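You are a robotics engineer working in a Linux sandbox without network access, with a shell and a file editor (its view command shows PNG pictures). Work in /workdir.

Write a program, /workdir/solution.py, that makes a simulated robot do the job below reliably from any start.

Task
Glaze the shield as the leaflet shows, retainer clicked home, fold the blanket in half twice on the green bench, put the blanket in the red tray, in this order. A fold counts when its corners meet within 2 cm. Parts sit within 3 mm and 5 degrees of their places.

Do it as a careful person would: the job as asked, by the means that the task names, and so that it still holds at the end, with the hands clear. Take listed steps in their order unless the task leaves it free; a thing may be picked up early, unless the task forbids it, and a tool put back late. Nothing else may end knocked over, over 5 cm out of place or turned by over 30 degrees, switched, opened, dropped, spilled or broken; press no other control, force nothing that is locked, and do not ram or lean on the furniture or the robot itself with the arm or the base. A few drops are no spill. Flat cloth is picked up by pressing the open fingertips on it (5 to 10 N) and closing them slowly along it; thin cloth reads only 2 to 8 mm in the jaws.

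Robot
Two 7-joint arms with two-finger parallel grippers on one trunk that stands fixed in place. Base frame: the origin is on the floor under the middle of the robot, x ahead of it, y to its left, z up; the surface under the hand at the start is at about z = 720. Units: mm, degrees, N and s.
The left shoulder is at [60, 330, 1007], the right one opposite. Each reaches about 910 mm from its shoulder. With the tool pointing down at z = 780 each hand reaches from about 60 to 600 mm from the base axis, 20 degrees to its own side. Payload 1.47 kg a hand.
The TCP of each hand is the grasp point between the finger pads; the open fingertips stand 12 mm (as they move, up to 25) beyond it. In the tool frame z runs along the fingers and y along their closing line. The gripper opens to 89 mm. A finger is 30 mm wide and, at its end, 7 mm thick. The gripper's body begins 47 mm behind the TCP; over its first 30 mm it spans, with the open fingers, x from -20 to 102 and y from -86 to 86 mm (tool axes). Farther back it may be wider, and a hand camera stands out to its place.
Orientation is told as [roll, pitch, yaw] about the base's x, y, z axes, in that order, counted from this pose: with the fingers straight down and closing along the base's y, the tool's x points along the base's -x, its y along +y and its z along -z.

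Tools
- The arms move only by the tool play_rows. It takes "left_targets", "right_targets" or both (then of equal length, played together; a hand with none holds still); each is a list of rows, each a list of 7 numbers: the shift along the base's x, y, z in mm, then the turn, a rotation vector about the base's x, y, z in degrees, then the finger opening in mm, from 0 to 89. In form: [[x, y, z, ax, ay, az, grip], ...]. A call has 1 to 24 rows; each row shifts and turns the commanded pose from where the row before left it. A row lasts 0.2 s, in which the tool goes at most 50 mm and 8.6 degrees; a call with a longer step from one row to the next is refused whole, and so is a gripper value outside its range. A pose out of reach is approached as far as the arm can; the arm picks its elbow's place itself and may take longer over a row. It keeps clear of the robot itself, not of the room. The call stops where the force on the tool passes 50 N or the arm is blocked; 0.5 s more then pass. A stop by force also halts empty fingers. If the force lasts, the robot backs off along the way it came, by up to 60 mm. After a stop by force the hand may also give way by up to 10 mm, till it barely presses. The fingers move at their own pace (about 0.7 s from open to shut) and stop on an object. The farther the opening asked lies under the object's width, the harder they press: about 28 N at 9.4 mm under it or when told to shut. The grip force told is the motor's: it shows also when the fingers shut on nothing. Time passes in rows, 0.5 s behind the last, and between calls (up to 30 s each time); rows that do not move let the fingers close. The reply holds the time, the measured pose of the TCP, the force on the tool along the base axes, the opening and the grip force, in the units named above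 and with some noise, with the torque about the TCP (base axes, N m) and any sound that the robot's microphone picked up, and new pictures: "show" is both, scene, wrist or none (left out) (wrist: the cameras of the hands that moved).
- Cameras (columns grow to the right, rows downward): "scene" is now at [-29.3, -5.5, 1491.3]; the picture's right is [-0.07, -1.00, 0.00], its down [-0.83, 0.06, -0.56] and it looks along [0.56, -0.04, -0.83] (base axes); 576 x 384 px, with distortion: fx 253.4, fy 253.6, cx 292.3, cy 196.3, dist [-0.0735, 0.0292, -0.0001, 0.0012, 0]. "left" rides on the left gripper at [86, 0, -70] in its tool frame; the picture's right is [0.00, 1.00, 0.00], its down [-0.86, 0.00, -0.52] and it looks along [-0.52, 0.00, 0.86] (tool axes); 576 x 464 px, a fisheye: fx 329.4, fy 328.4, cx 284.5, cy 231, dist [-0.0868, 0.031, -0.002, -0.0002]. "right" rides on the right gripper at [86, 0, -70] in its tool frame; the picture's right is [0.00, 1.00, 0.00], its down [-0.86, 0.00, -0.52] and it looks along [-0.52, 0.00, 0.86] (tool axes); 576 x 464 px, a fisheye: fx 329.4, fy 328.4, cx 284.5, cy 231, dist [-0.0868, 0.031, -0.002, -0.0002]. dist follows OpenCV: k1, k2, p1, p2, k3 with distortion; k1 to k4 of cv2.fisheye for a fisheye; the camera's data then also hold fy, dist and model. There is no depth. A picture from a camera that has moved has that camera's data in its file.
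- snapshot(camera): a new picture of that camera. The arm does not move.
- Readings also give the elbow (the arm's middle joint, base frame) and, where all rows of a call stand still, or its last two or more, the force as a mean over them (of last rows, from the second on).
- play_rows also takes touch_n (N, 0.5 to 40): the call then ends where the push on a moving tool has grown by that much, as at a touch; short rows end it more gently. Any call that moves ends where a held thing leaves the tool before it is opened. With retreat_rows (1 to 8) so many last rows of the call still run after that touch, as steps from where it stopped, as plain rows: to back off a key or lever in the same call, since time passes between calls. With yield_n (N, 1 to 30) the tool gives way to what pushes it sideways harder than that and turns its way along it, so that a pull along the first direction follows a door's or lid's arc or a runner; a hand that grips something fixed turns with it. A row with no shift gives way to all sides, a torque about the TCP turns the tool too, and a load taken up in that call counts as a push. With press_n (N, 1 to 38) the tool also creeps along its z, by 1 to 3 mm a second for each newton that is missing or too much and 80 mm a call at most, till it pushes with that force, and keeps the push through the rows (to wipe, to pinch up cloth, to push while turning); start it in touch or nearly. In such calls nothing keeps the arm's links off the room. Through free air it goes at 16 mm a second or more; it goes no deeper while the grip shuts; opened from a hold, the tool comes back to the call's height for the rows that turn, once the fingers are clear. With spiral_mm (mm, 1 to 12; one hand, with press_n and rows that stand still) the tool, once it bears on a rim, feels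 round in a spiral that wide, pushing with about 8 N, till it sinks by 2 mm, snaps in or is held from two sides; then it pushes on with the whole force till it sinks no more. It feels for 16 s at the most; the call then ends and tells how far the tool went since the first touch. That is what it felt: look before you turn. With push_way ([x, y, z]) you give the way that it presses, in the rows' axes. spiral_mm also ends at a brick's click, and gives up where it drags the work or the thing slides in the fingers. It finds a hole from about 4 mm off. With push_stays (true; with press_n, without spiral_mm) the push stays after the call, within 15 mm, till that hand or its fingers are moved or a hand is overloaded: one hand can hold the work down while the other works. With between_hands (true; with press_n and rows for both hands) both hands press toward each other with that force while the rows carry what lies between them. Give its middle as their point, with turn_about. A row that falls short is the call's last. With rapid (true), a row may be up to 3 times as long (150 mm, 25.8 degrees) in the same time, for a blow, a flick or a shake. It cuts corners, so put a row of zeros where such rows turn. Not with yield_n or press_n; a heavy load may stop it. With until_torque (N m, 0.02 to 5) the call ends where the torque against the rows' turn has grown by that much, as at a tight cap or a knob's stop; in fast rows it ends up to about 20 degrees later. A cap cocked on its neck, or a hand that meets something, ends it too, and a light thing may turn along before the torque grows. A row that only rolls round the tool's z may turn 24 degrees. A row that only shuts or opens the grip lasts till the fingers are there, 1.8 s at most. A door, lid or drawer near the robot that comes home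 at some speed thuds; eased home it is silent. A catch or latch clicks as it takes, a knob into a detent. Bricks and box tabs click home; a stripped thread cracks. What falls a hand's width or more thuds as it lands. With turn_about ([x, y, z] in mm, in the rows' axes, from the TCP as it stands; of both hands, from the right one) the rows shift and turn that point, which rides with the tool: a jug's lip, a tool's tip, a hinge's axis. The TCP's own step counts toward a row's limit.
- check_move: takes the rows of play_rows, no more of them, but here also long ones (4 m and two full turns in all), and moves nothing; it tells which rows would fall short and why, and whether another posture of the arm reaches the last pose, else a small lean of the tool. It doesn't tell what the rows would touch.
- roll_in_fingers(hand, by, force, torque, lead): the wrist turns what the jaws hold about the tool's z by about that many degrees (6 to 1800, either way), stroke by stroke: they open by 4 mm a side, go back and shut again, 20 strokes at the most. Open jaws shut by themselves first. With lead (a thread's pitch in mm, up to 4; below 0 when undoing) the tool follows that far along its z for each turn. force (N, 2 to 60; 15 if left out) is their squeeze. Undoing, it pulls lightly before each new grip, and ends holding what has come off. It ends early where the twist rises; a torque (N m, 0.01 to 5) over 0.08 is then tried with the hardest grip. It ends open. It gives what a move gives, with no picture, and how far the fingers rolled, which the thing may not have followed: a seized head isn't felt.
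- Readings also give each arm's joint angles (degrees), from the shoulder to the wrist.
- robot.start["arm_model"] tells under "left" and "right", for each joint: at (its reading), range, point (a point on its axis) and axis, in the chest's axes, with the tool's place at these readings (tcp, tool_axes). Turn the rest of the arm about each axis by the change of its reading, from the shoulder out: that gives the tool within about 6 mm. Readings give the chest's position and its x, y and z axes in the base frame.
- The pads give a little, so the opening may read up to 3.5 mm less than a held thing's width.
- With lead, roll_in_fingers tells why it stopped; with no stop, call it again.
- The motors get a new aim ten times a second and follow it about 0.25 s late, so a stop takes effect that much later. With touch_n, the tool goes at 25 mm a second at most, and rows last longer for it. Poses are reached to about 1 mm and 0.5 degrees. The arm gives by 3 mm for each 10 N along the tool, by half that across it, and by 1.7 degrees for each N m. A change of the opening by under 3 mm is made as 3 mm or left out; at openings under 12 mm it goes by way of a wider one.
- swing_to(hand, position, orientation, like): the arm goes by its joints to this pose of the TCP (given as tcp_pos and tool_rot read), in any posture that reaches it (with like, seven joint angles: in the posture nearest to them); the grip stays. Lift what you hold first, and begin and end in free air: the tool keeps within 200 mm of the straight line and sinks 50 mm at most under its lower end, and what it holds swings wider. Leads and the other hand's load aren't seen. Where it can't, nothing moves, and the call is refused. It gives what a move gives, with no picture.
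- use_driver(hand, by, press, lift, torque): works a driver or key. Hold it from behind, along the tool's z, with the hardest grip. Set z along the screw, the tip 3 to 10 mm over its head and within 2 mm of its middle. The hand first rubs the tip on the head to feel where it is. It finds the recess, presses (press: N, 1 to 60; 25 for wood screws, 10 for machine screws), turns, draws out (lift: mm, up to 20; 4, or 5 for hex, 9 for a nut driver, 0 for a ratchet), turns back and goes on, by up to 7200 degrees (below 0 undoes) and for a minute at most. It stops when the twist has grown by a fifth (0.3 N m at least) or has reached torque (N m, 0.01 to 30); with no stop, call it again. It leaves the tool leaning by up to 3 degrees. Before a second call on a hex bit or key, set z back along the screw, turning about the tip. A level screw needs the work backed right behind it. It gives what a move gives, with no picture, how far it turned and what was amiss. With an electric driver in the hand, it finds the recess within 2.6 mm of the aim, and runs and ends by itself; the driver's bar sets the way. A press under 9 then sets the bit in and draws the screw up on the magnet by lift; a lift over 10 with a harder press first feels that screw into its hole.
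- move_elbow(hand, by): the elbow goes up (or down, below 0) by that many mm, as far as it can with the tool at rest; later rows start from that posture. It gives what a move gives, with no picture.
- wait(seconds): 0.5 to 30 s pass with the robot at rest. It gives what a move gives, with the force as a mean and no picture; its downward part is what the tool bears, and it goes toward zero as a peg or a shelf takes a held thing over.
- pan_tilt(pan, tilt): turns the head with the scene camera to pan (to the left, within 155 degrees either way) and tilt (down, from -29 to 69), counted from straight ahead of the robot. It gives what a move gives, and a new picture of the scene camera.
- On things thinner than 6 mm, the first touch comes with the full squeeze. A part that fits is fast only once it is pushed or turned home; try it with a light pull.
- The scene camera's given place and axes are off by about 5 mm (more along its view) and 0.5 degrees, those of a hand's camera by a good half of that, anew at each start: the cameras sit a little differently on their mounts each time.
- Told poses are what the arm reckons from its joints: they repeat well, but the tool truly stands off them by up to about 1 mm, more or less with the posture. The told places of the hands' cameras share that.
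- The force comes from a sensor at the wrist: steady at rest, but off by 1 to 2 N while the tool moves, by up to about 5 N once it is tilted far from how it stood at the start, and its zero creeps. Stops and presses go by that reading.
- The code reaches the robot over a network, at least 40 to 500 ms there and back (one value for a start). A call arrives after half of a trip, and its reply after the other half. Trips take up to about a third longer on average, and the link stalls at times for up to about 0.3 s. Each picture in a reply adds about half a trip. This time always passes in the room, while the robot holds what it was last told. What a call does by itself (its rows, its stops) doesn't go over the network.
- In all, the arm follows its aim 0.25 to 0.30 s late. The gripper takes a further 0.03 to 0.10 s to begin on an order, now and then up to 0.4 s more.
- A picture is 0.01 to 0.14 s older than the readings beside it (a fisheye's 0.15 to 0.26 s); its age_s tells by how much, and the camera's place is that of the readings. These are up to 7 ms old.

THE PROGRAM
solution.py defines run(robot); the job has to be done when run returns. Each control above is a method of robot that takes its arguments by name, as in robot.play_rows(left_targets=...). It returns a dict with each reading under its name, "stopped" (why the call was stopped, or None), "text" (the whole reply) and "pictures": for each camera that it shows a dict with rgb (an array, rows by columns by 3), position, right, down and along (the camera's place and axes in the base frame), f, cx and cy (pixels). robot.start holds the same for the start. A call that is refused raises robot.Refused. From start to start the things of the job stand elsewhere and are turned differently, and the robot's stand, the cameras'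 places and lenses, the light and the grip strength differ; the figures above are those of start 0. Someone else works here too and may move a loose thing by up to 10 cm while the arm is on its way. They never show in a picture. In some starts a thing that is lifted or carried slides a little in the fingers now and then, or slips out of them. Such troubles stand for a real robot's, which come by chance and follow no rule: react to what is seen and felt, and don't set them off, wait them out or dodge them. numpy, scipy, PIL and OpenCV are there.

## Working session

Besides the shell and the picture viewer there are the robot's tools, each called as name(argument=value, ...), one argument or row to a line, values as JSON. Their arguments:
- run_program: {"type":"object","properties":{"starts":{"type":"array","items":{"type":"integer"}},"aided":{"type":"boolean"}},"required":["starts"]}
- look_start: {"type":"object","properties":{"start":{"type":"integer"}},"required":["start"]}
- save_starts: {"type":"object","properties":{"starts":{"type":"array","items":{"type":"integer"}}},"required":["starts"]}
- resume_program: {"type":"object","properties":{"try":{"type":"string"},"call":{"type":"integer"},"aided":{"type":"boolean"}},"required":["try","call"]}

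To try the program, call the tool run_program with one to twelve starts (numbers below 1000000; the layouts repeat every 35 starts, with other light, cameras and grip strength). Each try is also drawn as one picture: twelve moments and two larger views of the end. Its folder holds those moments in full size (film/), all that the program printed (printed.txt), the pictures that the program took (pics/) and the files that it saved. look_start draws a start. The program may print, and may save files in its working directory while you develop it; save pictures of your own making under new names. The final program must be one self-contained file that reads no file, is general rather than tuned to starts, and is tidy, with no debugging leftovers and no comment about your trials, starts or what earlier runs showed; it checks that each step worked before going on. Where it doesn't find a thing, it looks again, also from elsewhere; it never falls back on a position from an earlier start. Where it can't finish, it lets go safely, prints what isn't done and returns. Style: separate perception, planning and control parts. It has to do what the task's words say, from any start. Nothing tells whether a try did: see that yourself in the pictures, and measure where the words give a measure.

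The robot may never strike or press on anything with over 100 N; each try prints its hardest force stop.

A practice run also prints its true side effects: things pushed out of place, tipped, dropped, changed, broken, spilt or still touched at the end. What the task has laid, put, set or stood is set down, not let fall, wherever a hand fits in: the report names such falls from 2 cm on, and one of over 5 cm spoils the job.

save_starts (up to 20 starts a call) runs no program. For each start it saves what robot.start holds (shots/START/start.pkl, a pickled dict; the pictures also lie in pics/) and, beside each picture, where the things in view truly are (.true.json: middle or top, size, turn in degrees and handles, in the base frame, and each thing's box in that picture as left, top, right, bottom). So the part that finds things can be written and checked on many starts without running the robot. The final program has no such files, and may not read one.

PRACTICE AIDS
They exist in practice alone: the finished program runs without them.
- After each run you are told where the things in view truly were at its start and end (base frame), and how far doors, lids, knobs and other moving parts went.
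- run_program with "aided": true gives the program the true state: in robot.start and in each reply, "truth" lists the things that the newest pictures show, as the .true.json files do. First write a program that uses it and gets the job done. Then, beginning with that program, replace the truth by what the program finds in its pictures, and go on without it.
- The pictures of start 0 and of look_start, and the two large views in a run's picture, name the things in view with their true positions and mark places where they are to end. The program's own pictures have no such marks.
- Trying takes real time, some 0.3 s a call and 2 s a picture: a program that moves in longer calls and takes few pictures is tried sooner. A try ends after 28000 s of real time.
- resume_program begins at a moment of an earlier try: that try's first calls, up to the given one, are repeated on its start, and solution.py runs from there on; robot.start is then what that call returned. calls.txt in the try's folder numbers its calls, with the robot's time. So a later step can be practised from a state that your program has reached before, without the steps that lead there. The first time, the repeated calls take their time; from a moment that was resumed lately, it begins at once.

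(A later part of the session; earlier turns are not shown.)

```bash
cd /workdir; timeout 550 python3 my/mock.py 106 30 | cut -c1-200
```

```text
felt [  0.   0. -11.] 40.00 [0. 0. 0.]
RISE cover 0.00
candidates cover [(0.56, [634.0, 509.0, 746.0]), (0.98, [498.0, 539.0, 746.0]), (0.36, [678.0, 743.0, 734.0]), (0.36, [636.0, 743.0, 734.0])]
measured cover (array([657.5, 500.8, 776.4]), 136.8, 0.6) 0.99
TRUE 260 [-98.6  35.8 776.3] 0 0 shield []
grip 2 3 [34.1  0.2 18.6] [-10.9  10.3] False 0.07 38.00 [0. 0. 0.]
ATTEMPT cover 19 False False [628.7 527.7 799.9]
pocket [657. 465. 744.] 89.93 0.62
felt [  0.   0. -11.] 40.00 [0. 0. 0.]
RISE cover 0.00
END [('cover ', [657.3842685007979, 500.77110260093446, 776.3110591794995], 0, 0), ('cover ', [485.0, 540.0, 733.0], 0, 0), ('filter', [485.0, 455.0, 733.5], 0, 0), ('lens r', [526.0, 265.0, 726.5], 4
CRASH Traceback (most recent call last):
  File "/workdir/solution.py", line 1643, in run
    try: fn(Spy(robot))
         ~~^^^^^^^^^^^^
  File "/workdir/solution.py", line 1720, in experiment
    G = Dropper(H); G.DROPS = 3; return glazing(robot, H, G)
                                        ~~~~~~~^^^^^^^^^^^^^
  File "/workdir/solution.py", line 1683, in glazing
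    try: G.glaze()
         ~~~~~~~^^
  File "/workdir/solution.py", line 1000, in glaze
    floor = self.fit_part(kind, floor)
  File "/workdir/solution.py", line 1713, in fit_part
    return Glazier.fit_part(s, kind, floor)
           ~~~~~~~~~~~~~~~~^^^^^^^^^^^^^^^^
  File "/workdir/solution.py", line 1030, in fit_part
    raise Trouble(f"the {kind} would not go into the shield")
s.Trouble: the cover would not go into the shield

time 479.8999999999996
```

run_program(
  starts=[0,1,2,11,4,13,30,23,106,107,108,113],
  aided=true,
)

```text
start 0: the program ran to its end; ended at 253 s after 105 calls; force stops 0; side effects: none; picture: runs/013_start0/film.png
truly, at the start (base frame, mm): cover lens middle [377.0, 225.0, 733.0], turned -5.0 degrees; cover lens middle [385.0, 390.0, 733.0], turned 0.0 degrees; filter lens middle [394.0, 313.0, 733.0], turned -3.0 degrees; lens retainer middle [421.0, 121.0, 726.0], turned 42.0 degrees; blanket middle [597.0, -117.0, 742.0], its own corners [[621.0, -40.0, 721.0], [708.0, -153.0, 722.0], [467.0, -163.0, 721.0], [516.0, -3.0, 721.0]], 23% lying open; green bench top [645.0, -20.0, 720.0], turned -90.0 degrees; blanket tray top [560.0, -410.0, 724.0], turned -90.0 degrees; red tray middle [560.0, -410.0, 737.0], turned -90.0 degrees; hand shield middle [656.0, 315.0, 744.0], turned -90.0 degrees
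truly, at the end (base frame, mm): cover lens middle [377.0, 225.0, 733.0], turned -5.0 degrees; cover lens middle [385.0, 390.0, 733.0], turned 0.0 degrees; filter lens middle [394.0, 313.0, 733.0], turned -3.0 degrees; lens retainer middle [377.0, 505.0, 726.0], turned 0.0 degrees; blanket middle [442.0, -73.0, 732.0], its own corners [[404.0, -39.0, 721.0], [333.0, -14.0, 721.0], [330.0, 23.0, 721.0], [436.0, 1.0, 721.0]], 30% lying open; green bench top [645.0, -20.0, 720.0], turned -90.0 degrees; blanket tray top [560.0, -410.0, 724.0], turned -90.0 degrees; hand shield middle [656.0, 315.0, 744.0], turned -90.0 degrees

start 1: the program ran to its end; ended at 319 s after 127 calls; force stops 0; side effects: none; picture: runs/013_start1/film.png
truly, at the start (base frame, mm): cover lens middle [433.0, 214.0, 733.0], turned 7.0 degrees; cover lens middle [437.0, 389.0, 733.0], turned -3.0 degrees; filter lens middle [435.0, 305.0, 733.0], turned 0.0 degrees; lens retainer middle [488.0, 111.0, 726.0], turned -4.0 degrees; blanket middle [554.0, -92.0, 741.0], its own corners [[569.0, -10.0, 721.0], [670.0, -113.0, 721.0], [469.0, -205.0, 721.0], [435.0, -8.0, 722.0]], 27% lying open; green bench top [695.0, -20.0, 720.0], turned -90.0 degrees; blanket tray top [610.0, -410.0, 724.0], turned -90.0 degrees; hand shield middle [706.0, 315.0, 744.0], turned -90.0 degrees
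truly, at the end (base frame, mm): cover lens middle [433.0, 214.0, 733.0], turned 7.0 degrees; cover lens middle [437.0, 389.0, 733.0], turned -3.0 degrees; filter lens middle [435.0, 305.0, 733.0], turned 0.0 degrees; lens retainer middle [426.0, 505.0, 726.0], turned 0.0 degrees; blanket middle [582.0, -38.0, 723.0], its own corners [[401.0, -234.0, 721.0], [664.0, -218.0, 722.0], [665.0, 161.0, 723.0], [421.0, 139.0, 741.0]], 81% lying open; green bench top [695.0, -20.0, 720.0], turned -90.0 degrees; blanket tray top [610.0, -410.0, 724.0], turned -90.0 degrees; hand shield middle [706.0, 315.0, 744.0], turned -90.0 degrees

start 2: the program ran to its end; ended at 374 s after 165 calls; force stops 0; side effects: none; picture: runs/013_start2/film.png
truly, at the start (base frame, mm): cover lens middle [441.0, 328.0, 733.0], turned 0.0 degrees; cover lens middle [437.0, 484.0, 733.0], turned -4.0 degrees; filter lens middle [443.0, 403.0, 733.0], turned 4.0 degrees; lens retainer middle [491.0, 211.0, 726.0], turned 3.0 degrees; blanket middle [612.0, -17.0, 739.0], its own corners [[651.0, 53.0, 721.0], [747.0, -46.0, 721.0], [519.0, -109.0, 721.0], [543.0, 121.0, 722.0]], 33% lying open; green bench top [695.0, 80.0, 720.0], turned -90.0 degrees; blanket tray top [610.0, -310.0, 724.0], turned -90.0 degrees; hand shield middle [706.0, 415.0, 744.0], turned -90.0 degrees
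truly, at the end (base frame, mm): cover lens middle [441.0, 328.0, 733.0], turned 0.0 degrees; cover lens middle [437.0, 484.0, 733.0], turned -4.0 degrees; filter lens middle [443.0, 403.0, 733.0], turned 4.0 degrees; lens retainer middle [424.0, 605.0, 726.0], turned 0.0 degrees; blanket middle [610.0, -302.0, 736.0], its own corners [[532.0, -243.0, 725.0], [552.0, -267.0, 725.0], [542.0, -282.0, 725.0], [555.0, -225.0, 725.0]], 23% lying open; green bench top [695.0, 80.0, 720.0], turned -90.0 degrees; blanket tray top [610.0, -310.0, 724.0], turned -90.0 degrees; red tray middle [610.0, -310.0, 737.0], turned -90.0 degrees; leaflet middle [869.0, -281.0, 853.0], turned -92.0 degrees; hand shield middle [706.0, 415.0, 744.0], turned -90.0 degrees

start 11: the program ran to its end; ended at 419 s after 177 calls; force stops 0; side effects: none; picture: runs/013_start11/film.png
truly, at the start (base frame, mm): cover lens middle [482.0, 223.0, 733.0], turned 1.0 degrees; cover lens middle [480.0, 384.0, 733.0], turned -5.0 degrees; filter lens middle [488.0, 312.0, 733.0], turned -3.0 degrees; lens retainer middle [522.0, 122.0, 726.0], turned 37.0 degrees; blanket middle [724.0, -97.0, 740.0], its own corners [[745.0, -25.0, 721.0], [839.0, -127.0, 721.0], [608.0, -160.0, 721.0], [659.0, 23.0, 722.0]], 27% lying open; green bench top [745.0, -20.0, 720.0], turned -90.0 degrees; blanket tray top [660.0, -410.0, 724.0], turned -90.0 degrees; red tray middle [660.0, -410.0, 737.0], turned -90.0 degrees
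truly, at the end (base frame, mm): cover lens middle [482.0, 223.0, 733.0], turned 1.0 degrees; cover lens middle [480.0, 384.0, 733.0], turned -5.0 degrees; filter lens middle [488.0, 312.0, 733.0], turned -3.0 degrees; lens retainer middle [476.0, 506.0, 726.0], turned 0.0 degrees; blanket middle [546.0, -65.0, 728.0], its own corners [[423.0, -7.0, 721.0], [429.0, 15.0, 721.0], [507.0, 72.0, 722.0], [559.0, 4.0, 722.0]], 30% lying open; green bench top [745.0, -20.0, 720.0], turned -90.0 degrees; blanket tray top [660.0, -410.0, 724.0], turned -90.0 degrees; hand shield middle [756.0, 315.0, 744.0], turned -90.0 degrees

start 4: the program ran to its end; ended at 326 s after 156 calls; force stops 0; side effects: none; picture: runs/013_start4/film.png
truly, at the start (base frame, mm): cover lens middle [387.0, 315.0, 733.0], turned 0.0 degrees; cover lens middle [385.0, 490.0, 733.0], turned 0.0 degrees; filter lens middle [380.0, 410.0, 733.0], turned 6.0 degrees; lens retainer middle [453.0, 227.0, 726.0], turned -166.0 degrees; blanket middle [548.0, -16.0, 741.0], its own corners [[566.0, 42.0, 721.0], [659.0, -49.0, 726.0], [458.0, -101.0, 721.0], [420.0, 114.0, 722.0]], 33% lying open; green bench top [645.0, 80.0, 720.0], turned -90.0 degrees; blanket tray top [560.0, -310.0, 724.0], turned -90.0 degrees; red tray middle [560.0, -310.0, 737.0], turned -90.0 degrees; hand shield middle [656.0, 415.0, 744.0], turned -90.0 degrees
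truly, at the end (base frame, mm): cover lens middle [387.0, 315.0, 733.0], turned 0.0 degrees; cover lens middle [385.0, 490.0, 733.0], turned 0.0 degrees; filter lens middle [380.0, 410.0, 733.0], turned 6.0 degrees; lens retainer middle [376.0, 605.0, 726.0], turned -180.0 degrees; blanket middle [432.0, 26.0, 731.0], its own corners [[302.0, 69.0, 722.0], [420.0, 45.0, 721.0], [380.0, 131.0, 721.0], [316.0, 104.0, 736.0]], 29% lying open; green bench top [645.0, 80.0, 720.0], turned -90.0 degrees; blanket tray top [560.0, -310.0, 724.0], turned -90.0 degrees; red tray middle [560.0, -310.0, 737.0], turned -90.0 degrees

start 13: the program ran to its end; ended at 272 s after 110 calls; force stops 0; side effects: none; picture: runs/013_start13/film.png
truly, at the start (base frame, mm): cover lens middle [485.0, 270.0, 733.0], turned 0.0 degrees; cover lens middle [490.0, 437.0, 733.0], turned 1.0 degrees; filter lens middle [481.0, 362.0, 733.0], turned 3.0 degrees; lens retainer middle [450.0, 144.0, 726.0], turned 68.0 degrees; blanket middle [691.0, -32.0, 739.0], its own corners [[730.0, 39.0, 721.0], [812.0, -68.0, 722.0], [563.0, -98.0, 721.0], [649.0, 99.0, 722.0]], 30% lying open; blanket tray top [660.0, -360.0, 724.0], turned -90.0 degrees; red tray middle [660.0, -360.0, 737.0], turned -90.0 degrees; hand shield middle [756.0, 365.0, 744.0], turned -90.0 degrees
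truly, at the end (base frame, mm): cover lens middle [485.0, 270.0, 733.0], turned 0.0 degrees; cover lens middle [490.0, 437.0, 733.0], turned 1.0 degrees; filter lens middle [481.0, 362.0, 733.0], turned 3.0 degrees; lens retainer middle [476.0, 555.0, 726.0], turned 0.0 degrees; blanket middle [539.0, -22.0, 732.0], its own corners [[434.0, 75.0, 721.0], [404.0, 17.0, 722.0], [567.0, 47.0, 721.0], [554.0, 93.0, 721.0]], 30% lying open; green bench top [745.0, 30.0, 720.0], turned -90.0 degrees; blanket tray top [660.0, -362.0, 724.0], turned -91.0 degrees; red tray middle [660.0, -362.0, 737.0], turned -91.0 degrees

start 30: the program ran to its end; ended at 321 s after 136 calls; force stops 0; side effects: none; picture: runs/013_start30/film.png
truly, at the start (base frame, mm): cover lens middle [477.0, 372.0, 733.0], turned -8.0 degrees; cover lens middle [474.0, 546.0, 733.0], turned -8.0 degrees; filter lens middle [488.0, 457.0, 733.0], turned 2.0 degrees; lens retainer middle [610.0, 255.0, 726.0], turned -18.0 degrees; blanket middle [681.0, 56.0, 743.0], its own corners [[725.0, 142.0, 721.0], [799.0, 23.0, 727.0], [599.0, -29.0, 721.0], [586.0, 132.0, 721.0]], 23% lying open; green bench top [745.0, 130.0, 720.0], turned -90.0 degrees; blanket tray top [660.0, -260.0, 724.0], turned -90.0 degrees; hand shield middle [756.0, 465.0, 744.0], turned -90.0 degrees
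truly, at the end (base frame, mm): cover lens middle [477.0, 372.0, 733.0], turned -8.0 degrees; cover lens middle [474.0, 546.0, 733.0], turned -8.0 degrees; filter lens middle [488.0, 457.0, 733.0], turned 2.0 degrees; lens retainer middle [476.0, 655.0, 726.0], turned 0.0 degrees; blanket middle [667.0, -209.0, 740.0], its own corners [[690.0, -52.0, 721.0], [693.0, -51.0, 723.0], [562.0, -173.0, 725.0], [600.0, -223.0, 725.0]], 27% lying open; green bench top [745.0, 130.0, 720.0], turned -90.0 degrees; blanket tray top [660.0, -260.0, 724.0], turned -90.0 degrees; red tray middle [660.0, -260.0, 737.0], turned -90.0 degrees; hand shield middle [756.0, 465.0, 744.0], turned -90.0 degrees; leaflet middle [988.0, -110.0, 853.0], turned -89.0 degrees

start 23: the program ran to its end; ended at 392 s after 135 calls; force stops 0; side effects: spatter blanket is still touched; picture: runs/013_start23/film.png
truly, at the start (base frame, mm): cover lens middle [492.0, 314.0, 733.0], turned 7.0 degrees; cover lens middle [488.0, 484.0, 733.0], turned 1.0 degrees; filter lens middle [490.0, 401.0, 733.0], turned 8.0 degrees; lens retainer middle [516.0, 214.0, 726.0], turned 14.0 degrees; blanket middle [637.0, -8.0, 740.0], its own corners [[662.0, 73.0, 721.0], [757.0, -37.0, 721.0], [532.0, -84.0, 721.0], [491.0, 96.0, 722.0]], 27% lying open; green bench top [745.0, 80.0, 720.0], turned -90.0 degrees; blanket tray top [660.0, -310.0, 724.0], turned -90.0 degrees; red tray middle [660.0, -310.0, 737.0], turned -90.0 degrees
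truly, at the end (base frame, mm): cover lens middle [492.0, 314.0, 733.0], turned 7.0 degrees; lens retainer middle [552.0, 190.0, 726.0], turned 21.0 degrees; blanket middle [631.0, 66.0, 725.0], its own corners [[729.0, 210.0, 746.0], [784.0, -74.0, 729.0], [437.0, -114.0, 721.0], [482.0, 105.0, 721.0]], 70% lying open; green bench top [745.0, 80.0, 720.0], turned -90.0 degrees; hand shield middle [756.0, 415.0, 744.0], turned -90.0 degrees; leaflet middle [974.0, -158.0, 853.0], turned -92.0 degrees; red tray middle [660.0, -316.0, 737.0], turned -91.0 degrees

start 106: the program ran to its end; ended at 647 s after 300 calls; force stops 0; side effects: none; picture: runs/013_start106/film.png
truly, at the start (base frame, mm): cover lens middle [433.0, 214.0, 733.0], turned 7.0 degrees; cover lens middle [437.0, 389.0, 733.0], turned -3.0 degrees; filter lens middle [435.0, 305.0, 733.0], turned 0.0 degrees; lens retainer middle [488.0, 111.0, 726.0], turned -4.0 degrees; blanket middle [554.0, -92.0, 741.0], its own corners [[569.0, -10.0, 721.0], [670.0, -113.0, 721.0], [469.0, -205.0, 721.0], [435.0, -8.0, 722.0]], 27% lying open; green bench top [695.0, -20.0, 720.0], turned -90.0 degrees; blanket tray top [610.0, -410.0, 724.0], turned -90.0 degrees
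truly, at the end (base frame, mm): cover lens middle [604.0, 310.0, 739.0], turned -89.0 degrees; filter lens middle [605.0, 311.0, 736.0], turned -89.0 degrees; lens retainer middle [605.0, 311.0, 747.0], turned -89.0 degrees; blanket middle [554.0, -92.0, 741.0], its own corners [[569.0, -10.0, 721.0], [670.0, -113.0, 721.0], [469.0, -205.0, 721.0], [435.0, -8.0, 722.0]], 27% lying open; green bench top [695.0, -20.0, 720.0], turned -90.0 degrees; blanket tray top [610.0, -410.0, 724.0], turned -90.0 degrees; hand shield middle [703.0, 313.0, 744.0], turned -89.0 degrees; red tray middle [610.0, -410.0, 737.0], turned -90.0 degrees

start 107: the program ran to its end; ended at 633 s after 338 calls; force stops 1, the hardest at 50 N; side effects: none; picture: runs/013_start107/film.png
truly, at the start (base frame, mm): cover lens middle [441.0, 328.0, 733.0], turned -1.0 degrees; cover lens middle [437.0, 484.0, 733.0], turned -4.0 degrees; filter lens middle [444.0, 402.0, 733.0], turned 4.0 degrees; lens retainer middle [491.0, 211.0, 726.0], turned 3.0 degrees; blanket middle [612.0, -17.0, 739.0], its own corners [[651.0, 52.0, 721.0], [747.0, -47.0, 721.0], [519.0, -110.0, 721.0], [543.0, 121.0, 722.0]], 33% lying open; green bench top [695.0, 80.0, 720.0], turned -90.0 degrees; blanket tray top [610.0, -310.0, 724.0], turned -90.0 degrees
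truly, at the end (base frame, mm): cover lens middle [603.0, 410.0, 739.0], turned -89.0 degrees; filter lens middle [603.0, 410.0, 736.0], turned -89.0 degrees; lens retainer middle [603.0, 411.0, 747.0], turned -89.0 degrees; blanket middle [612.0, -17.0, 739.0], its own corners [[651.0, 52.0, 721.0], [747.0, -47.0, 721.0], [519.0, -110.0, 721.0], [543.0, 121.0, 722.0]], 33% lying open; green bench top [695.0, 80.0, 720.0], turned -90.0 degrees; blanket tray top [610.0, -310.0, 724.0], turned -90.0 degrees; hand shield middle [702.0, 412.0, 744.0], turned -89.0 degrees; red tray middle [610.0, -310.0, 737.0], turned -90.0 degrees

start 108: the program ran to its end; ended at 755 s after 372 calls; force stops 1, the hardest at 50 N; side effects: none; picture: runs/013_start108/film.png
truly, at the start (base frame, mm): cover lens middle [397.0, 322.0, 733.0], turned 0.0 degrees; cover lens middle [378.0, 491.0, 733.0], turned -3.0 degrees; filter lens middle [385.0, 405.0, 733.0], turned 0.0 degrees; lens retainer middle [469.0, 208.0, 726.0], turned -16.0 degrees; blanket middle [582.0, -11.0, 739.0], its own corners [[601.0, 52.0, 721.0], [700.0, -44.0, 724.0], [485.0, -77.0, 721.0], [461.0, 114.0, 721.0]], 32% lying open; green bench top [645.0, 80.0, 720.0], turned -90.0 degrees; blanket tray top [560.0, -310.0, 724.0], turned -90.0 degrees; hand shield middle [656.0, 415.0, 744.0], turned -90.0 degrees; red tray middle [560.0, -310.0, 737.0], turned -90.0 degrees
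truly, at the end (base frame, mm): cover lens middle [507.0, 353.0, 739.0], turned -91.0 degrees; filter lens middle [507.0, 353.0, 736.0], turned -91.0 degrees; lens retainer middle [507.0, 353.0, 747.0], turned -91.0 degrees; blanket middle [582.0, -11.0, 739.0], its own corners [[601.0, 52.0, 721.0], [700.0, -44.0, 724.0], [485.0, -77.0, 721.0], [461.0, 114.0, 721.0]], 32% lying open; green bench top [645.0, 80.0, 720.0], turned -90.0 degrees; blanket tray top [560.0, -310.0, 724.0], turned -90.0 degrees; hand shield middle [606.0, 351.0, 744.0], turned -91.0 degrees; red tray middle [560.0, -310.0, 737.0], turned -90.0 degrees

start 113: the program ran to its end; ended at 568 s after 280 calls; force stops 0; side effects: none; picture: runs/013_start113/film.png
truly, at the start (base frame, mm): cover lens middle [485.0, 270.0, 733.0], turned 0.0 degrees; cover lens middle [488.0, 443.0, 733.0], turned 0.0 degrees; filter lens middle [488.0, 348.0, 733.0], turned 3.0 degrees; lens retainer middle [495.0, 165.0, 726.0], turned 4.0 degrees; blanket middle [649.0, -25.0, 738.0], its own corners [[675.0, 23.0, 721.0], [769.0, -68.0, 725.0], [571.0, -74.0, 721.0], [516.0, 112.0, 721.0]], 34% lying open; green bench top [745.0, 30.0, 720.0], turned -90.0 degrees; blanket tray top [660.0, -360.0, 724.0], turned -90.0 degrees; hand shield middle [756.0, 365.0, 744.0], turned -90.0 degrees
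truly, at the end (base frame, mm): cover lens middle [661.0, 361.0, 739.0], turned -89.0 degrees; filter lens middle [660.0, 362.0, 736.0], turned -89.0 degrees; lens retainer middle [660.0, 362.0, 747.0], turned -89.0 degrees; blanket middle [649.0, -25.0, 738.0], its own corners [[675.0, 23.0, 721.0], [769.0, -68.0, 725.0], [571.0, -74.0, 721.0], [516.0, 112.0, 721.0]], 34% lying open; blanket tray top [660.0, -360.0, 724.0], turned -90.0 degrees; hand shield middle [759.0, 364.0, 744.0], turned -89.0 degrees
```

```bash
cd /workdir; ls; ls runs | tail -20; wc src/*.py
```

```text
mk.sh
my
pics
runs
shots
solution.py
src
start0
011_start4
011_start6
011_start8
011_start9
012_start13
012_start18
012_start8
012_start9
013_start0
013_start1
013_start106
013_start107
013_start108
013_start11
013_start113
013_start13
013_start2
013_start23
013_start30
013_start4
   112    359   3147 src/a_head.py
   102    629   4466 src/b_cam.py
   122    654   5786 src/c_ctl.py
   176    968   8750 src/d_outline.py
    46    387   3108 src/dev.py
   169   1139   8662 src/e_parts.py
    51    279   2039 src/f_reach.py
   128    805   6355 src/g_clplan.py
   118    729   5347 src/g_glplan.py
   123    634   5993 src/h_hands.py
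   310   1595  15681 src/i_glaze.py
   310   1751  16725 src/j_fold.py
    23    133   1054 src/x_10.py
    89    883   7085 src/x_11.py
    20    249   1641 src/x_12.py
    41    284   2250 src/x_13.py
    44    401   2944 src/x_a.py
    10     54    506 src/x_gl.py
  1994  11933 101539 total
```

```bash
cd /workdir; cat src/g_clplan.py src/j_fold.py
```

```text
BLANKET = 391.0
PINCH_OPENING = 45.0
PINCH_DEPTHS = {"corner": 32.0, "edge": 32.0, "side": 16.0}
HANG_YAWS = {"left": 90.0, "right": -90.0}
FREE_DEPTH = 430.0
HEM = 56.0


def closing_yaw(hand, grip, near):
    """A side is pinched along its edge, a corner or a heap's edge across it."""
    return workable_yaw(hand, grip.xy, heading(grip.inward) + 90 * (grip.kind != "side"), near, room=165)


def pinch_pose(hand, grip, yaw, deeper=0.0, opening=PINCH_OPENING):
    """The open fingertips on the cloth. Far out the tool leans, but only about its closing line."""
    place = grip.xy + (PINCH_DEPTHS[grip.kind] + deeper) * grip.inward
    way = towards(yaw) * np.sign(towards(yaw) @ towards(bearing(hand, place)))
    pose = reaching(hand, at(place, BENCH_Z), yaw, way=way, opening=opening)
    lean = np.linalg.norm(pose.lean)
    return pose.shifted(*(way * min(2 * lean, 10)), FINGER_HALF * np.sin(np.radians(lean)))


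def grip_cost(hand, grip, layout):
    """How awkward this grip is for this hand."""
    pose = pinch_pose(hand, grip, closing_yaw(hand, grip, 0))
    outer = grip.xy - 23 * grip.inward * (grip.kind != "side")
    crowded = max(0, layout.right - outer[1]) * (outer[0] > layout.tray[0] - 160) + max(0, grip.xy[1] - layout.left)
    off_bench = max(0, layout.front + 2 - grip.xy[0]) + max(0, pose.p[0] + 70 - layout.front - FREE_DEPTH)
    lean = np.linalg.norm(pose.lean)
    return 4 * lean + 1000 * (lean > 30) + 6 * crowded + 10 * off_bench


def choose_neighbour(hand, outline, layout, other):
    """The trailing corner that shares an edge with the corner in the other hand."""
    options = [(0.2 * min(sum(v.runs), 400) - abs(v.angle - 90) - 3 * v.blunt - 0.3 * (v.xy[0] - layout.front)
                - grip_cost(hand, Grip(v.xy, v.inward, "corner"), layout), Grip(v.xy, v.inward, "corner"))
               for v in outline.vertices
               if 170 < np.linalg.norm(v.xy - other[:2]) < BLANKET + 12 and v.xy[0] < other[0] - 90 and v.angle < 130]
    return max(options, key=lambda option: option[0])[1] if options else None


def tip_grips(outline):
    """Places to take a heap by, with their worth: the sharper the better."""
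    for vertex in outline.vertices:
        yield 150 - max(vertex.angle, 75) - 2 * min(vertex.blunt, 15), Grip(vertex.xy, vertex.inward, "corner")
    for index in np.flatnonzero(outline.seen)[::15]:
        yield -70, outline.edge_grip(index)


def choose_tip(outline, layout, dice):
    options = [(worth + dice() - grip_cost(hand, grip, layout) + 0.05 * SIDE[hand] * (grip.xy - outline.centre)[1],
                hand, grip) for worth, grip in tip_grips(outline) for hand in HANDS]
    return max(options, key=lambda option: option[0])[1:] if options else None


def choose_far_tip(hand, outline, layout, other):
    options = [(0.3 * worth + np.linalg.norm(grip.xy - other[:2]) - grip_cost(hand, grip, layout), grip)
               for worth, grip in tip_grips(outline) if np.linalg.norm(grip.xy - other[:2]) > 200]
    return max(options, key=lambda option: option[0])[1] if options else None


def width_of(end):
    return 0.0 if end is None else float(np.linalg.norm(end.corners["left"] - end.corners["right"]))


def inward_of(end, hand):
    """The way along the end from this hand's corner to the other one."""
    return unit(end.corners[OTHER[hand]] - end.corners[hand])


def side_grips(end, distance):
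    """Grips on both side edges, this far from the end."""
    return {hand: Grip(end.corners[hand] + distance * end.sides[hand], -SIDE[hand] * across(end.sides[hand]), "side")
            for hand in HANDS}


def is_whole(end, layout):
    """Whether this near end has about the blanket's width, and the hands can get at its sides."""
    return (width_of(end) > BLANKET - 18
            and all(grip_cost(hand, grip, layout) < 200 for hand, grip in side_grips(end, HEM).items()))


def middle_grips(outline):
    """The middles of both sides, if the blanket lies open with all four corners out."""
    near, far = outline.end(180), outline.end(0)
    if near is None or far is None:
        return None
    lengths = [width_of(near), width_of(far), *(np.linalg.norm(far.corners[h] - near.corners[h]) for h in HANDS)]
    note("square", np.array(lengths), np.array([*near.cuts.values(), *far.cuts.values()]))
    if np.abs(np.array(lengths) - BLANKET).max() > 15 or max(*near.cuts.values(), *far.cuts.values()) > 11:
        return None
    return {hand: grip._replace(xy=(near.corners[hand] + far.corners[hand]) / 2)
            for hand, grip in side_grips(near, BLANKET / 2).items()}


def sweep_path(hand, end):
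    """A stroke along the diagonal and out over the corner, just clear of the flat cloth."""
    corner, inward = end.corners[hand], unit(end.sides[hand] + inward_of(end, hand))
    yaw = workable_yaw(hand, corner, heading(inward) + 90, HANG_YAWS[hand])
    lean = reaching(hand, at(corner, BENCH_Z), yaw).lean
    low = BENCH_Z + 4.5 + FINGER_HALF * np.sin(np.radians(np.linalg.norm(lean)))
    return [reaching(hand, at(corner + inside * inward, low + height), yaw, lean)
            for inside, height in ((72, 70), (68, 0), (2, 0), (0, 70))]


def pair_poses(centre, height, span, yaws, inward=0.0, angle=90.0):
    """Both hands' poses with their fingertips `span` apart and leaning towards each other."""
    return {hand: reaching(hand, at(centre + SIDE[hand] * towards(angle) * span / 2, BENCH_Z + height), yaws[hand],
                           -SIDE[hand] * towards(angle) * inward) for hand in HANDS}


def tandem_poses(far, centre, height, span, angle=0.0, opening=0.0):
    """One hand behind the other, the cameras turned away from each other and the fingers closing sideways."""
    way = towards(angle)
    lead = reaching(far, at(centre + way * span / 2, BENCH_Z + height), 180 * SIDE[far] + angle, way=way,
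                    opening=opening)
    return {far: lead, OTHER[far]: reaching(OTHER[far], at(centre - way * span / 2, BENCH_Z + height), angle,
                                            0.85 * lead.lean, way, opening)}


def is_folded(outline, length, slack=22):
    """Whether the outline is that of the blanket folded to this length and half its width."""
    if outline.area < 300:
        return False
    patch = outline.patch
    return np.abs(patch.size - (length, BLANKET / 2)).max() < slack and patch.fill > 0.86


class Folder:
    """Spreads the blanket, folds it twice and lays it in the tray."""

    TURNS = 12
    UNTWIST = 1
    TOGETHER = 1

    def __init__(self, hands):
        self.hands, self.layout = hands, None
        self.random = np.random.default_rng(0)

    def spy(self, *a):
        pass

    def holding(self, *hands):
        return all(0.9 < self.hands.width(hand) < 25 and self.hands.grip[hand] < 1 for hand in hands or HANDS)

    def overview(self, place, hand=None, height=455.0):
        """A picture from high above the bench, by the camera of the nearer hand if none is named."""
        if hand is None:
            hand = "left" if place[1] > 0 else "right"
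            if self.layout is not None:
                self.park(OTHER[hand])
        place = at(np.add(place, (86, 0)), BENCH_Z + height)
        yaw = SIDE[hand] * max(0, SIDE[hand] * bearing(hand, place) + 20)
        return self.hands.travel(hand, reaching(hand, place, yaw), grip=PINCH_OPENING, look=True)

    def find_layout(self):
        for place in ((290, 0), (240, -200), (240, 150)):
            self.layout = find_layout(self.overview(place))
            if self.layout is not None:
                self.layout = find_layout(self.overview(self.layout.place(10))) or self.layout
                note("layout", self.layout)
                return
        raise Trouble("the bench's edge and the tray were not found")

    def park(self, hand):
        pose = Pose(at(self.layout.place(110, 340 * SIDE[hand]), BENCH_Z + 230), 90 * SIDE[hand])
        if np.linalg.norm(self.hands.pose(hand).p - pose.p) > 10:
            self.hands.travel(hand, pose, grip=PINCH_OPENING)

    def survey(self, depth=40.0, height=455.0):
        for aside in (0, -200, 200):
            view = self.overview(self.layout.place(depth, aside), height=height)
            outline = Outline(view, Grid(self.layout.place(230, aside), (290, 380), 1.5), self.layout)
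            if outline.area > 8000:
                self.spy("survey", outline)
                return outline
        raise Trouble("the blanket was not found")

    def look_at(self, hand, place, yaw, height=150.0, half=110.0):
        view = self.hands.look_from(hand, looking_at(hand, at(place, BENCH_Z), height, yaw, slant=0.25),
                                    grip=PINCH_OPENING)
        return Outline(view, Grid(place, half, half / 110), self.layout)

    def together(self, *steps, **options):
        """Takes both hands through these pairs of poses; tells whether both still hold the blanket."""
        stopped = self.hands.follow({hand: [step[hand] for step in steps] for hand in HANDS}, **options)
        note("together", stopped and stopped[:70], [self.hands.width(h) for h in HANDS])
        return self.holding()

    def approach(self, poses, grip):
        """Brings the empty hands to these poses over the blanket, the higher one last."""
        for hand in sorted(poses, key=lambda hand: self.hands.pose(hand).p[2], reverse=True):
            self.hands.travel(hand, poses[hand], grip=grip)

    def pinch(self, hand, grip, yaw, tries=3):
        """Looks at a place on the rim and pinches it up; tells whether that worked."""
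        for attempt in range(tries):
            grip = self.look_at(hand, grip.xy + 8 * grip.inward, yaw).grip_near(grip)
            if grip is None:
                break
            yaw += wrap(heading(grip.inward) + 90 - yaw, 180)
            if self.close_on({hand: pinch_pose(hand, grip, yaw, 4 * attempt)}):
                return True
        return False

    def close_on(self, poses, opening=PINCH_OPENING, press=7, lift=28):
        """Presses the open fingertips on the cloth and closes them slowly along it."""
        hands = self.hands
        hands.follow({hand: [pose.shifted(dz=70), pose.shifted(dz=16)] for hand, pose in poses.items()},
                     grips=dict.fromkeys(poses, opening), step=35)
        if all(np.linalg.norm(hands.pose(hand).p - pose.shifted(dz=16).p) < 12 for hand, pose in poses.items()):
            hands.follow({hand: [pose.shifted(dz=-6)] for hand, pose in poses.items()}, step=5, touch_n=3)
            widths = [opening] * 4 * (len(poses) - 1) + [*np.linspace(opening, 0, 4)[1:]]
            leaning = any(np.linalg.norm(pose.lean) > 5 for pose in poses.values())
            hands.play({hand: [[0] * 6 + [width] for width in widths] for hand in poses}, press_n=press,
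                       **({"push_way": [0, 0, -1]} if leaning else {}))
            hands.follow({hand: [hands.pose(hand).shifted(dz=lift)] for hand in poses}, step=15)
        note("pinch", [(hand, pose.p.round().tolist(), pose.lean.round().tolist(), hands.width(hand)) for hand, pose in poses.items()])
        missed = [hand for hand in poses if not self.holding(hand) or hands.width(hand) < 1.4]
        if missed:
            self.let_go(*missed)
        return not missed

    def let_go(self, *hands):
        self.hands.set_grip({hand: PINCH_OPENING for hand in hands}, rate=25, rest=0)
        poses = {hand: self.hands.pose(hand) for hand in hands}
        self.hands.follow({hand: [reaching(hand, at(self.hands.tips(hand), max(pose.p[2] + 20, BENCH_Z + 130)), pose.yaw,
                                           pose.lean * (len(hands) > 1))] for hand, pose in poses.items()})

    def free_hands(self):
        """Opens the hands that are shut on nothing; returns those that hold the blanket."""
        for hand in HANDS:
            if not self.holding(hand) and self.hands.grip[hand] < PINCH_OPENING:
                self.let_go(hand)
        return [hand for hand in HANDS if self.holding(hand)]

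    def take_tip(self, dice):
        choice = choose_tip(self.survey(10), self.layout, dice)
        if choice is not None:
            hand, grip = choice
            self.park(OTHER[hand])
            self.pinch(hand, grip, closing_yaw(hand, grip, HANG_YAWS[hand]))

    def draw_out(self, holder):
        """Lifts the blanket by one hand and draws it out on the bench; returns the end that trails."""
        hands, free, side = self.hands, OTHER[holder], SIDE[holder]
        self.park(free)
        way = [(self.layout.place(200, -90 * side), 230), (self.layout.place(190, -140 * side), 420),
               (self.layout.place(190, 190 * side), 140)]
        hands.go(holder, *(reaching(holder, at(place, BENCH_Z + height), 90 * side) for place, height in way))
        if not self.holding(holder):
            return None
        outline = self.look_at(free, self.layout.place(190, -90 * side), -90 * side, 240, 200)
        return choose_far_tip(free, outline, self.layout, hands.tips(holder))

    def hang(self, height, yaws, lean, reach):
        """Lifts the blanket clear of the bench and draws it taut; returns the hands' distance, or None."""
        hands, goal = self.hands, self.layout.place(130)
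        tips = {hand: hands.tips(hand) for hand in HANDS}
        line, centre = (tips["left"] - tips["right"])[:2], (tips["left"] + tips["right"])[:2] / 2
        span, start = max(np.linalg.norm(line) - 8, 170), {hand: hands.pose(hand).yaw for hand in HANDS}
        steps = [pair_poses(centre + share * (goal - centre), rise * height, span,
                            {hand: start[hand] + share * (yaws[hand] - start[hand]) for hand in HANDS},
                            lean * (1 + share) / 2, heading(line) + share * wrap(90 - heading(line)))
                 for share, rise in ((0.15, 0.4), (0.55, 0.75), (1.0, 1.0))]
        if not (self.together(*steps) and self.together(pair_poses(goal, height, min(span + reach, 440), yaws, lean),
                                                         step=5, touch_n=3)):
            return None
        span = np.linalg.norm(hands.tips("left") - hands.tips("right"))
        note("stretched", span)
        return span - 8

    def sway(self, span, yaws, *way, **options):
        """Takes the hanging blanket along a way given as depth on the bench, height and inward lean."""
        return self.together(*(pair_poses(self.layout.place(depth), height, span, yaws, lean)
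                               for depth, height, lean in way), **options)

    def spread(self):
        """Goes from corner to corner of the blanket till a whole edge trails; returns that end."""
        hands, draped = self.hands, False
        for turn in range(self.TURNS):
            self.spy("turn")
            holders = self.free_hands()
            if not holders:
                self.take_tip(lambda: self.random.uniform(0, 8 * turn))
                draped = False
                continue
            holder, free, grip = holders[0], OTHER[holders[0]], None
            if draped:
                view = self.overview(self.layout.place(20, 60 * SIDE[free]), free, 370)
                outline = Outline(view, Grid(self.layout.place(200), (250, 300), 1.25), self.layout)
                end = outline.end(180)
                grip = choose_neighbour(free, outline, self.layout, hands.tips(holder))
                self.spy("survey", outline, [] if grip is None else [grip])
                note("end", width_of(end))
                if is_whole(end, self.layout):
                    self.let_go(holder)
                    return end
            yaws = {**HANG_YAWS, holder: HANG_YAWS[holder] * (1 if grip is None or not self.UNTWIST else 3)}
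            keeper, grip = (holder, self.draw_out(holder)) if grip is None else (free, grip)
            draped = False
            if grip is not None and self.pinch(free, grip, closing_yaw(free, grip, HANG_YAWS[free])):
                span = self.hang(390, yaws, 30, 130)
                draped = span and self.sway(span, yaws, (-55, 390, 30), (-55, 240, 30), (60, 180, 30), (345, 120, 25),
                                            (375, 30, 12))
                if draped:
                    self.let_go(OTHER[keeper])
        raise Trouble("the blanket could not be spread")

    def take_sides(self, grips):
        """Pinches up a ridge on both side edges at once."""
        for _ in range(2):
            poses = {hand: pinch_pose(hand, grips[hand], closing_yaw(hand, grips[hand], HANG_YAWS[hand]))
                     for hand in HANDS if not self.holding(hand)}
            self.approach({hand: pose.shifted(dz=110) for hand, pose in poses.items()}, PINCH_OPENING)
            if self.close_on(poses) if self.TOGETHER else all(self.close_on({h: poses[h]}, lift=8) for h in poses):
                return True
        return False

    def sweep(self, end):
        """Lays down the tips of an end's corners, which a pinch may have left standing."""
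        paths = {hand: sweep_path(hand, end) for hand in HANDS}
        self.approach({hand: path[0].shifted(dz=30) for hand, path in paths.items()}, 0.0)
        self.hands.follow(paths, step=22)
        self.spy("swept")

    def pull(self, place, shift):
        """Slides the blanket along under the shut fingertips of the nearer hand."""
        hands, hand = self.hands, "left" if place[1] > 0 else "right"
        yaw = 180 * SIDE[hand]
        goal = reaching(hand, at(place + shift, BENCH_Z + 4), yaw)
        pose = goal.shifted(*-shift)
        self.park(OTHER[hand])
        hands.travel(hand, pose.shifted(dz=90), grip=0.0)
        hands.go(hand, pose.shifted(dz=16))
        hands.go(hand, pose.shifted(dz=-10), step=5, touch_n=3)
        hands.go(hand, hands.pose(hand).shifted(*shift), step=14, press_n=5)
        hands.go(hand, hands.pose(hand).shifted(dz=90))

    def lay_open(self, end):
        """Hangs the blanket up by its near end and lays it down towards the robot, the hem over the bench's edge."""
        span = self.take_sides(side_grips(end, HEM)) and self.hang(350, HANG_YAWS, 6, 40)
        if not (span and self.sway(span, HANG_YAWS, (300, 350, 6), (345, 330, 6), (150, 170, 6), (-12, 52, 0),
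                                   (-12, 10, 0))):
            return
        self.let_go(*HANDS)
        far = self.survey().end(0)
        if far is not None:
            self.sweep(far)
        self.pull(self.layout.place(225), np.array([102.0, 0.0]))
        near = self.survey().end(180)
        if near is not None:
            self.sweep(near)

    def turn_over(self, end):
        """Hangs the blanket up by its near end and draws it over the bench's edge, the other side up."""
        span = self.take_sides(side_grips(end, HEM)) and self.hang(350, HANG_YAWS, 6, 40)
        if span and self.sway(span, HANG_YAWS, (-55, 350, 6), (-55, 220, 6), (60, 160, 6), (310, 100, 6), (345, 15, 0)):
            self.let_go(*HANDS)

    def flatten(self):
        """Lays the blanket out with all four corners showing; returns the middles of its sides."""
        end, laid = None, False
        for _ in range(8):
            self.spy("turn")
            if not is_whole(end, self.layout):
                end, laid = self.spread(), False
            (self.turn_over if laid else self.lay_open)(end)
            end, laid = None, not laid
            if not self.free_hands():
                outline = self.survey()
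                grips, end = middle_grips(outline), outline.end(180)
                if grips is not None:
                    return grips
        raise Trouble("the blanket could not be laid flat")

    def first_fold(self, grips):
        """Lifts the blanket by the middles of its sides and draws both halves over the bench's edge."""
        span = self.take_sides(grips) and self.hang(225, HANG_YAWS, 4, 40)
        if span and self.sway(span, HANG_YAWS, (-55, 225, 4), (-55, 140, 4), (40, 100, 4), (190, 50, 0), (205, 10, 0)):
            self.spy("placed")
            self.let_go(*HANDS)

    def second_fold(self, strip, style=0):
        """Lifts the strip by the middles of its long edges and lays both halves down sideways."""
        hands, far = self.hands, "left" if self.layout.middle > 0 else "right"
        near, angle, span = OTHER[far], wrap(heading(strip.axis) - 90, 180), strip.size[1] - 36
        poses = tandem_poses(far, strip.centre, 0, span, angle, PINCH_OPENING)
        self.park(near)
        hands.travel(far, poses[far].shifted(dz=110), grip=PINCH_OPENING)
        hands.travel(near, poses[near].shifted(-40, 0, 110), grip=PINCH_OPENING)
        if style < 2:
            held = self.close_on(poses, press=(7, 22)[style])
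        else:
            held = self.close_on({far: poses[far]}, lift=(25, 55)[style - 2])
            self.spy("tent")
            held = held and self.close_on({near: poses[near].shifted(dx=(2, 8)[style - 2])}, 60)
        self.spy("gripped")
        if not held:
            return
        span = np.linalg.norm((hands.tips(far) - hands.tips(near))[:2])
        depth = max(strip.centre[0] - self.layout.front, 135)
        if not self.together(tandem_poses(far, strip.centre, 110, span, angle),
                             tandem_poses(far, self.layout.place(depth, 100), 225, span), step=35):
            return
        self.spy("lifted")
        if self.together(*(tandem_poses(far, self.layout.place(depth, aside), height, span)
                           for aside, height in ((110, 205), (80, 165), (-40, 70), (-105, 30), (-115, 12))), step=35):
            self.spy("placed")
            self.let_go(*HANDS)

    def stow(self, packet, inside=12.0, opening=66.0, scoop=8.0):
        """Takes the folded blanket by its spine and lays it in the tray."""
        hands = self.hands
        self.park("left")
        grid, red = find_tray(hands.look_from("right", looking_at("right", at(self.layout.tray, BENCH_Z), 380, -90, slant=0.2)),
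                              BENCH_Z + 35)
        tray = enclose(grid, red)
        note("tray", tray)
        axis = towards(90 + wrap(heading(packet.axis), 90))
        spine = Grip(packet.centre - axis * packet.size[int(abs(packet.axis @ axis) < 0.7)] / 2, axis, "edge")
        yaw = closing_yaw("right", spine, -180)
        grip = self.look_at("right", spine.xy, yaw).grip_near(spine, 30) or spine
        pose = reaching("right", at(grip.xy + inside * axis, BENCH_Z + 4), yaw, scoop * axis, opening=opening)
        if not self.close_on({"right": pose}, opening):
            return False
        way = towards(90 + wrap(heading(tray.axis), 90))
        yaw += heading(way) - heading(axis)
        hands.go("right", reaching("right", at(grip.xy + 70 * axis, BENCH_Z + 150), yaw),
                 reaching("right", at(grip.xy + 70 * axis, BENCH_Z + 240), yaw), step=30)
        self.spy("lifted")
        hands.go("right", *(reaching("right", at(tray.centre + way * aside, BENCH_Z + height), yaw)
                            for aside, height in ((105, 240), (100, 180), (-45, 55), (-70, 18))), step=30)
        self.spy("placed")
        self.let_go("right")
        return True
```

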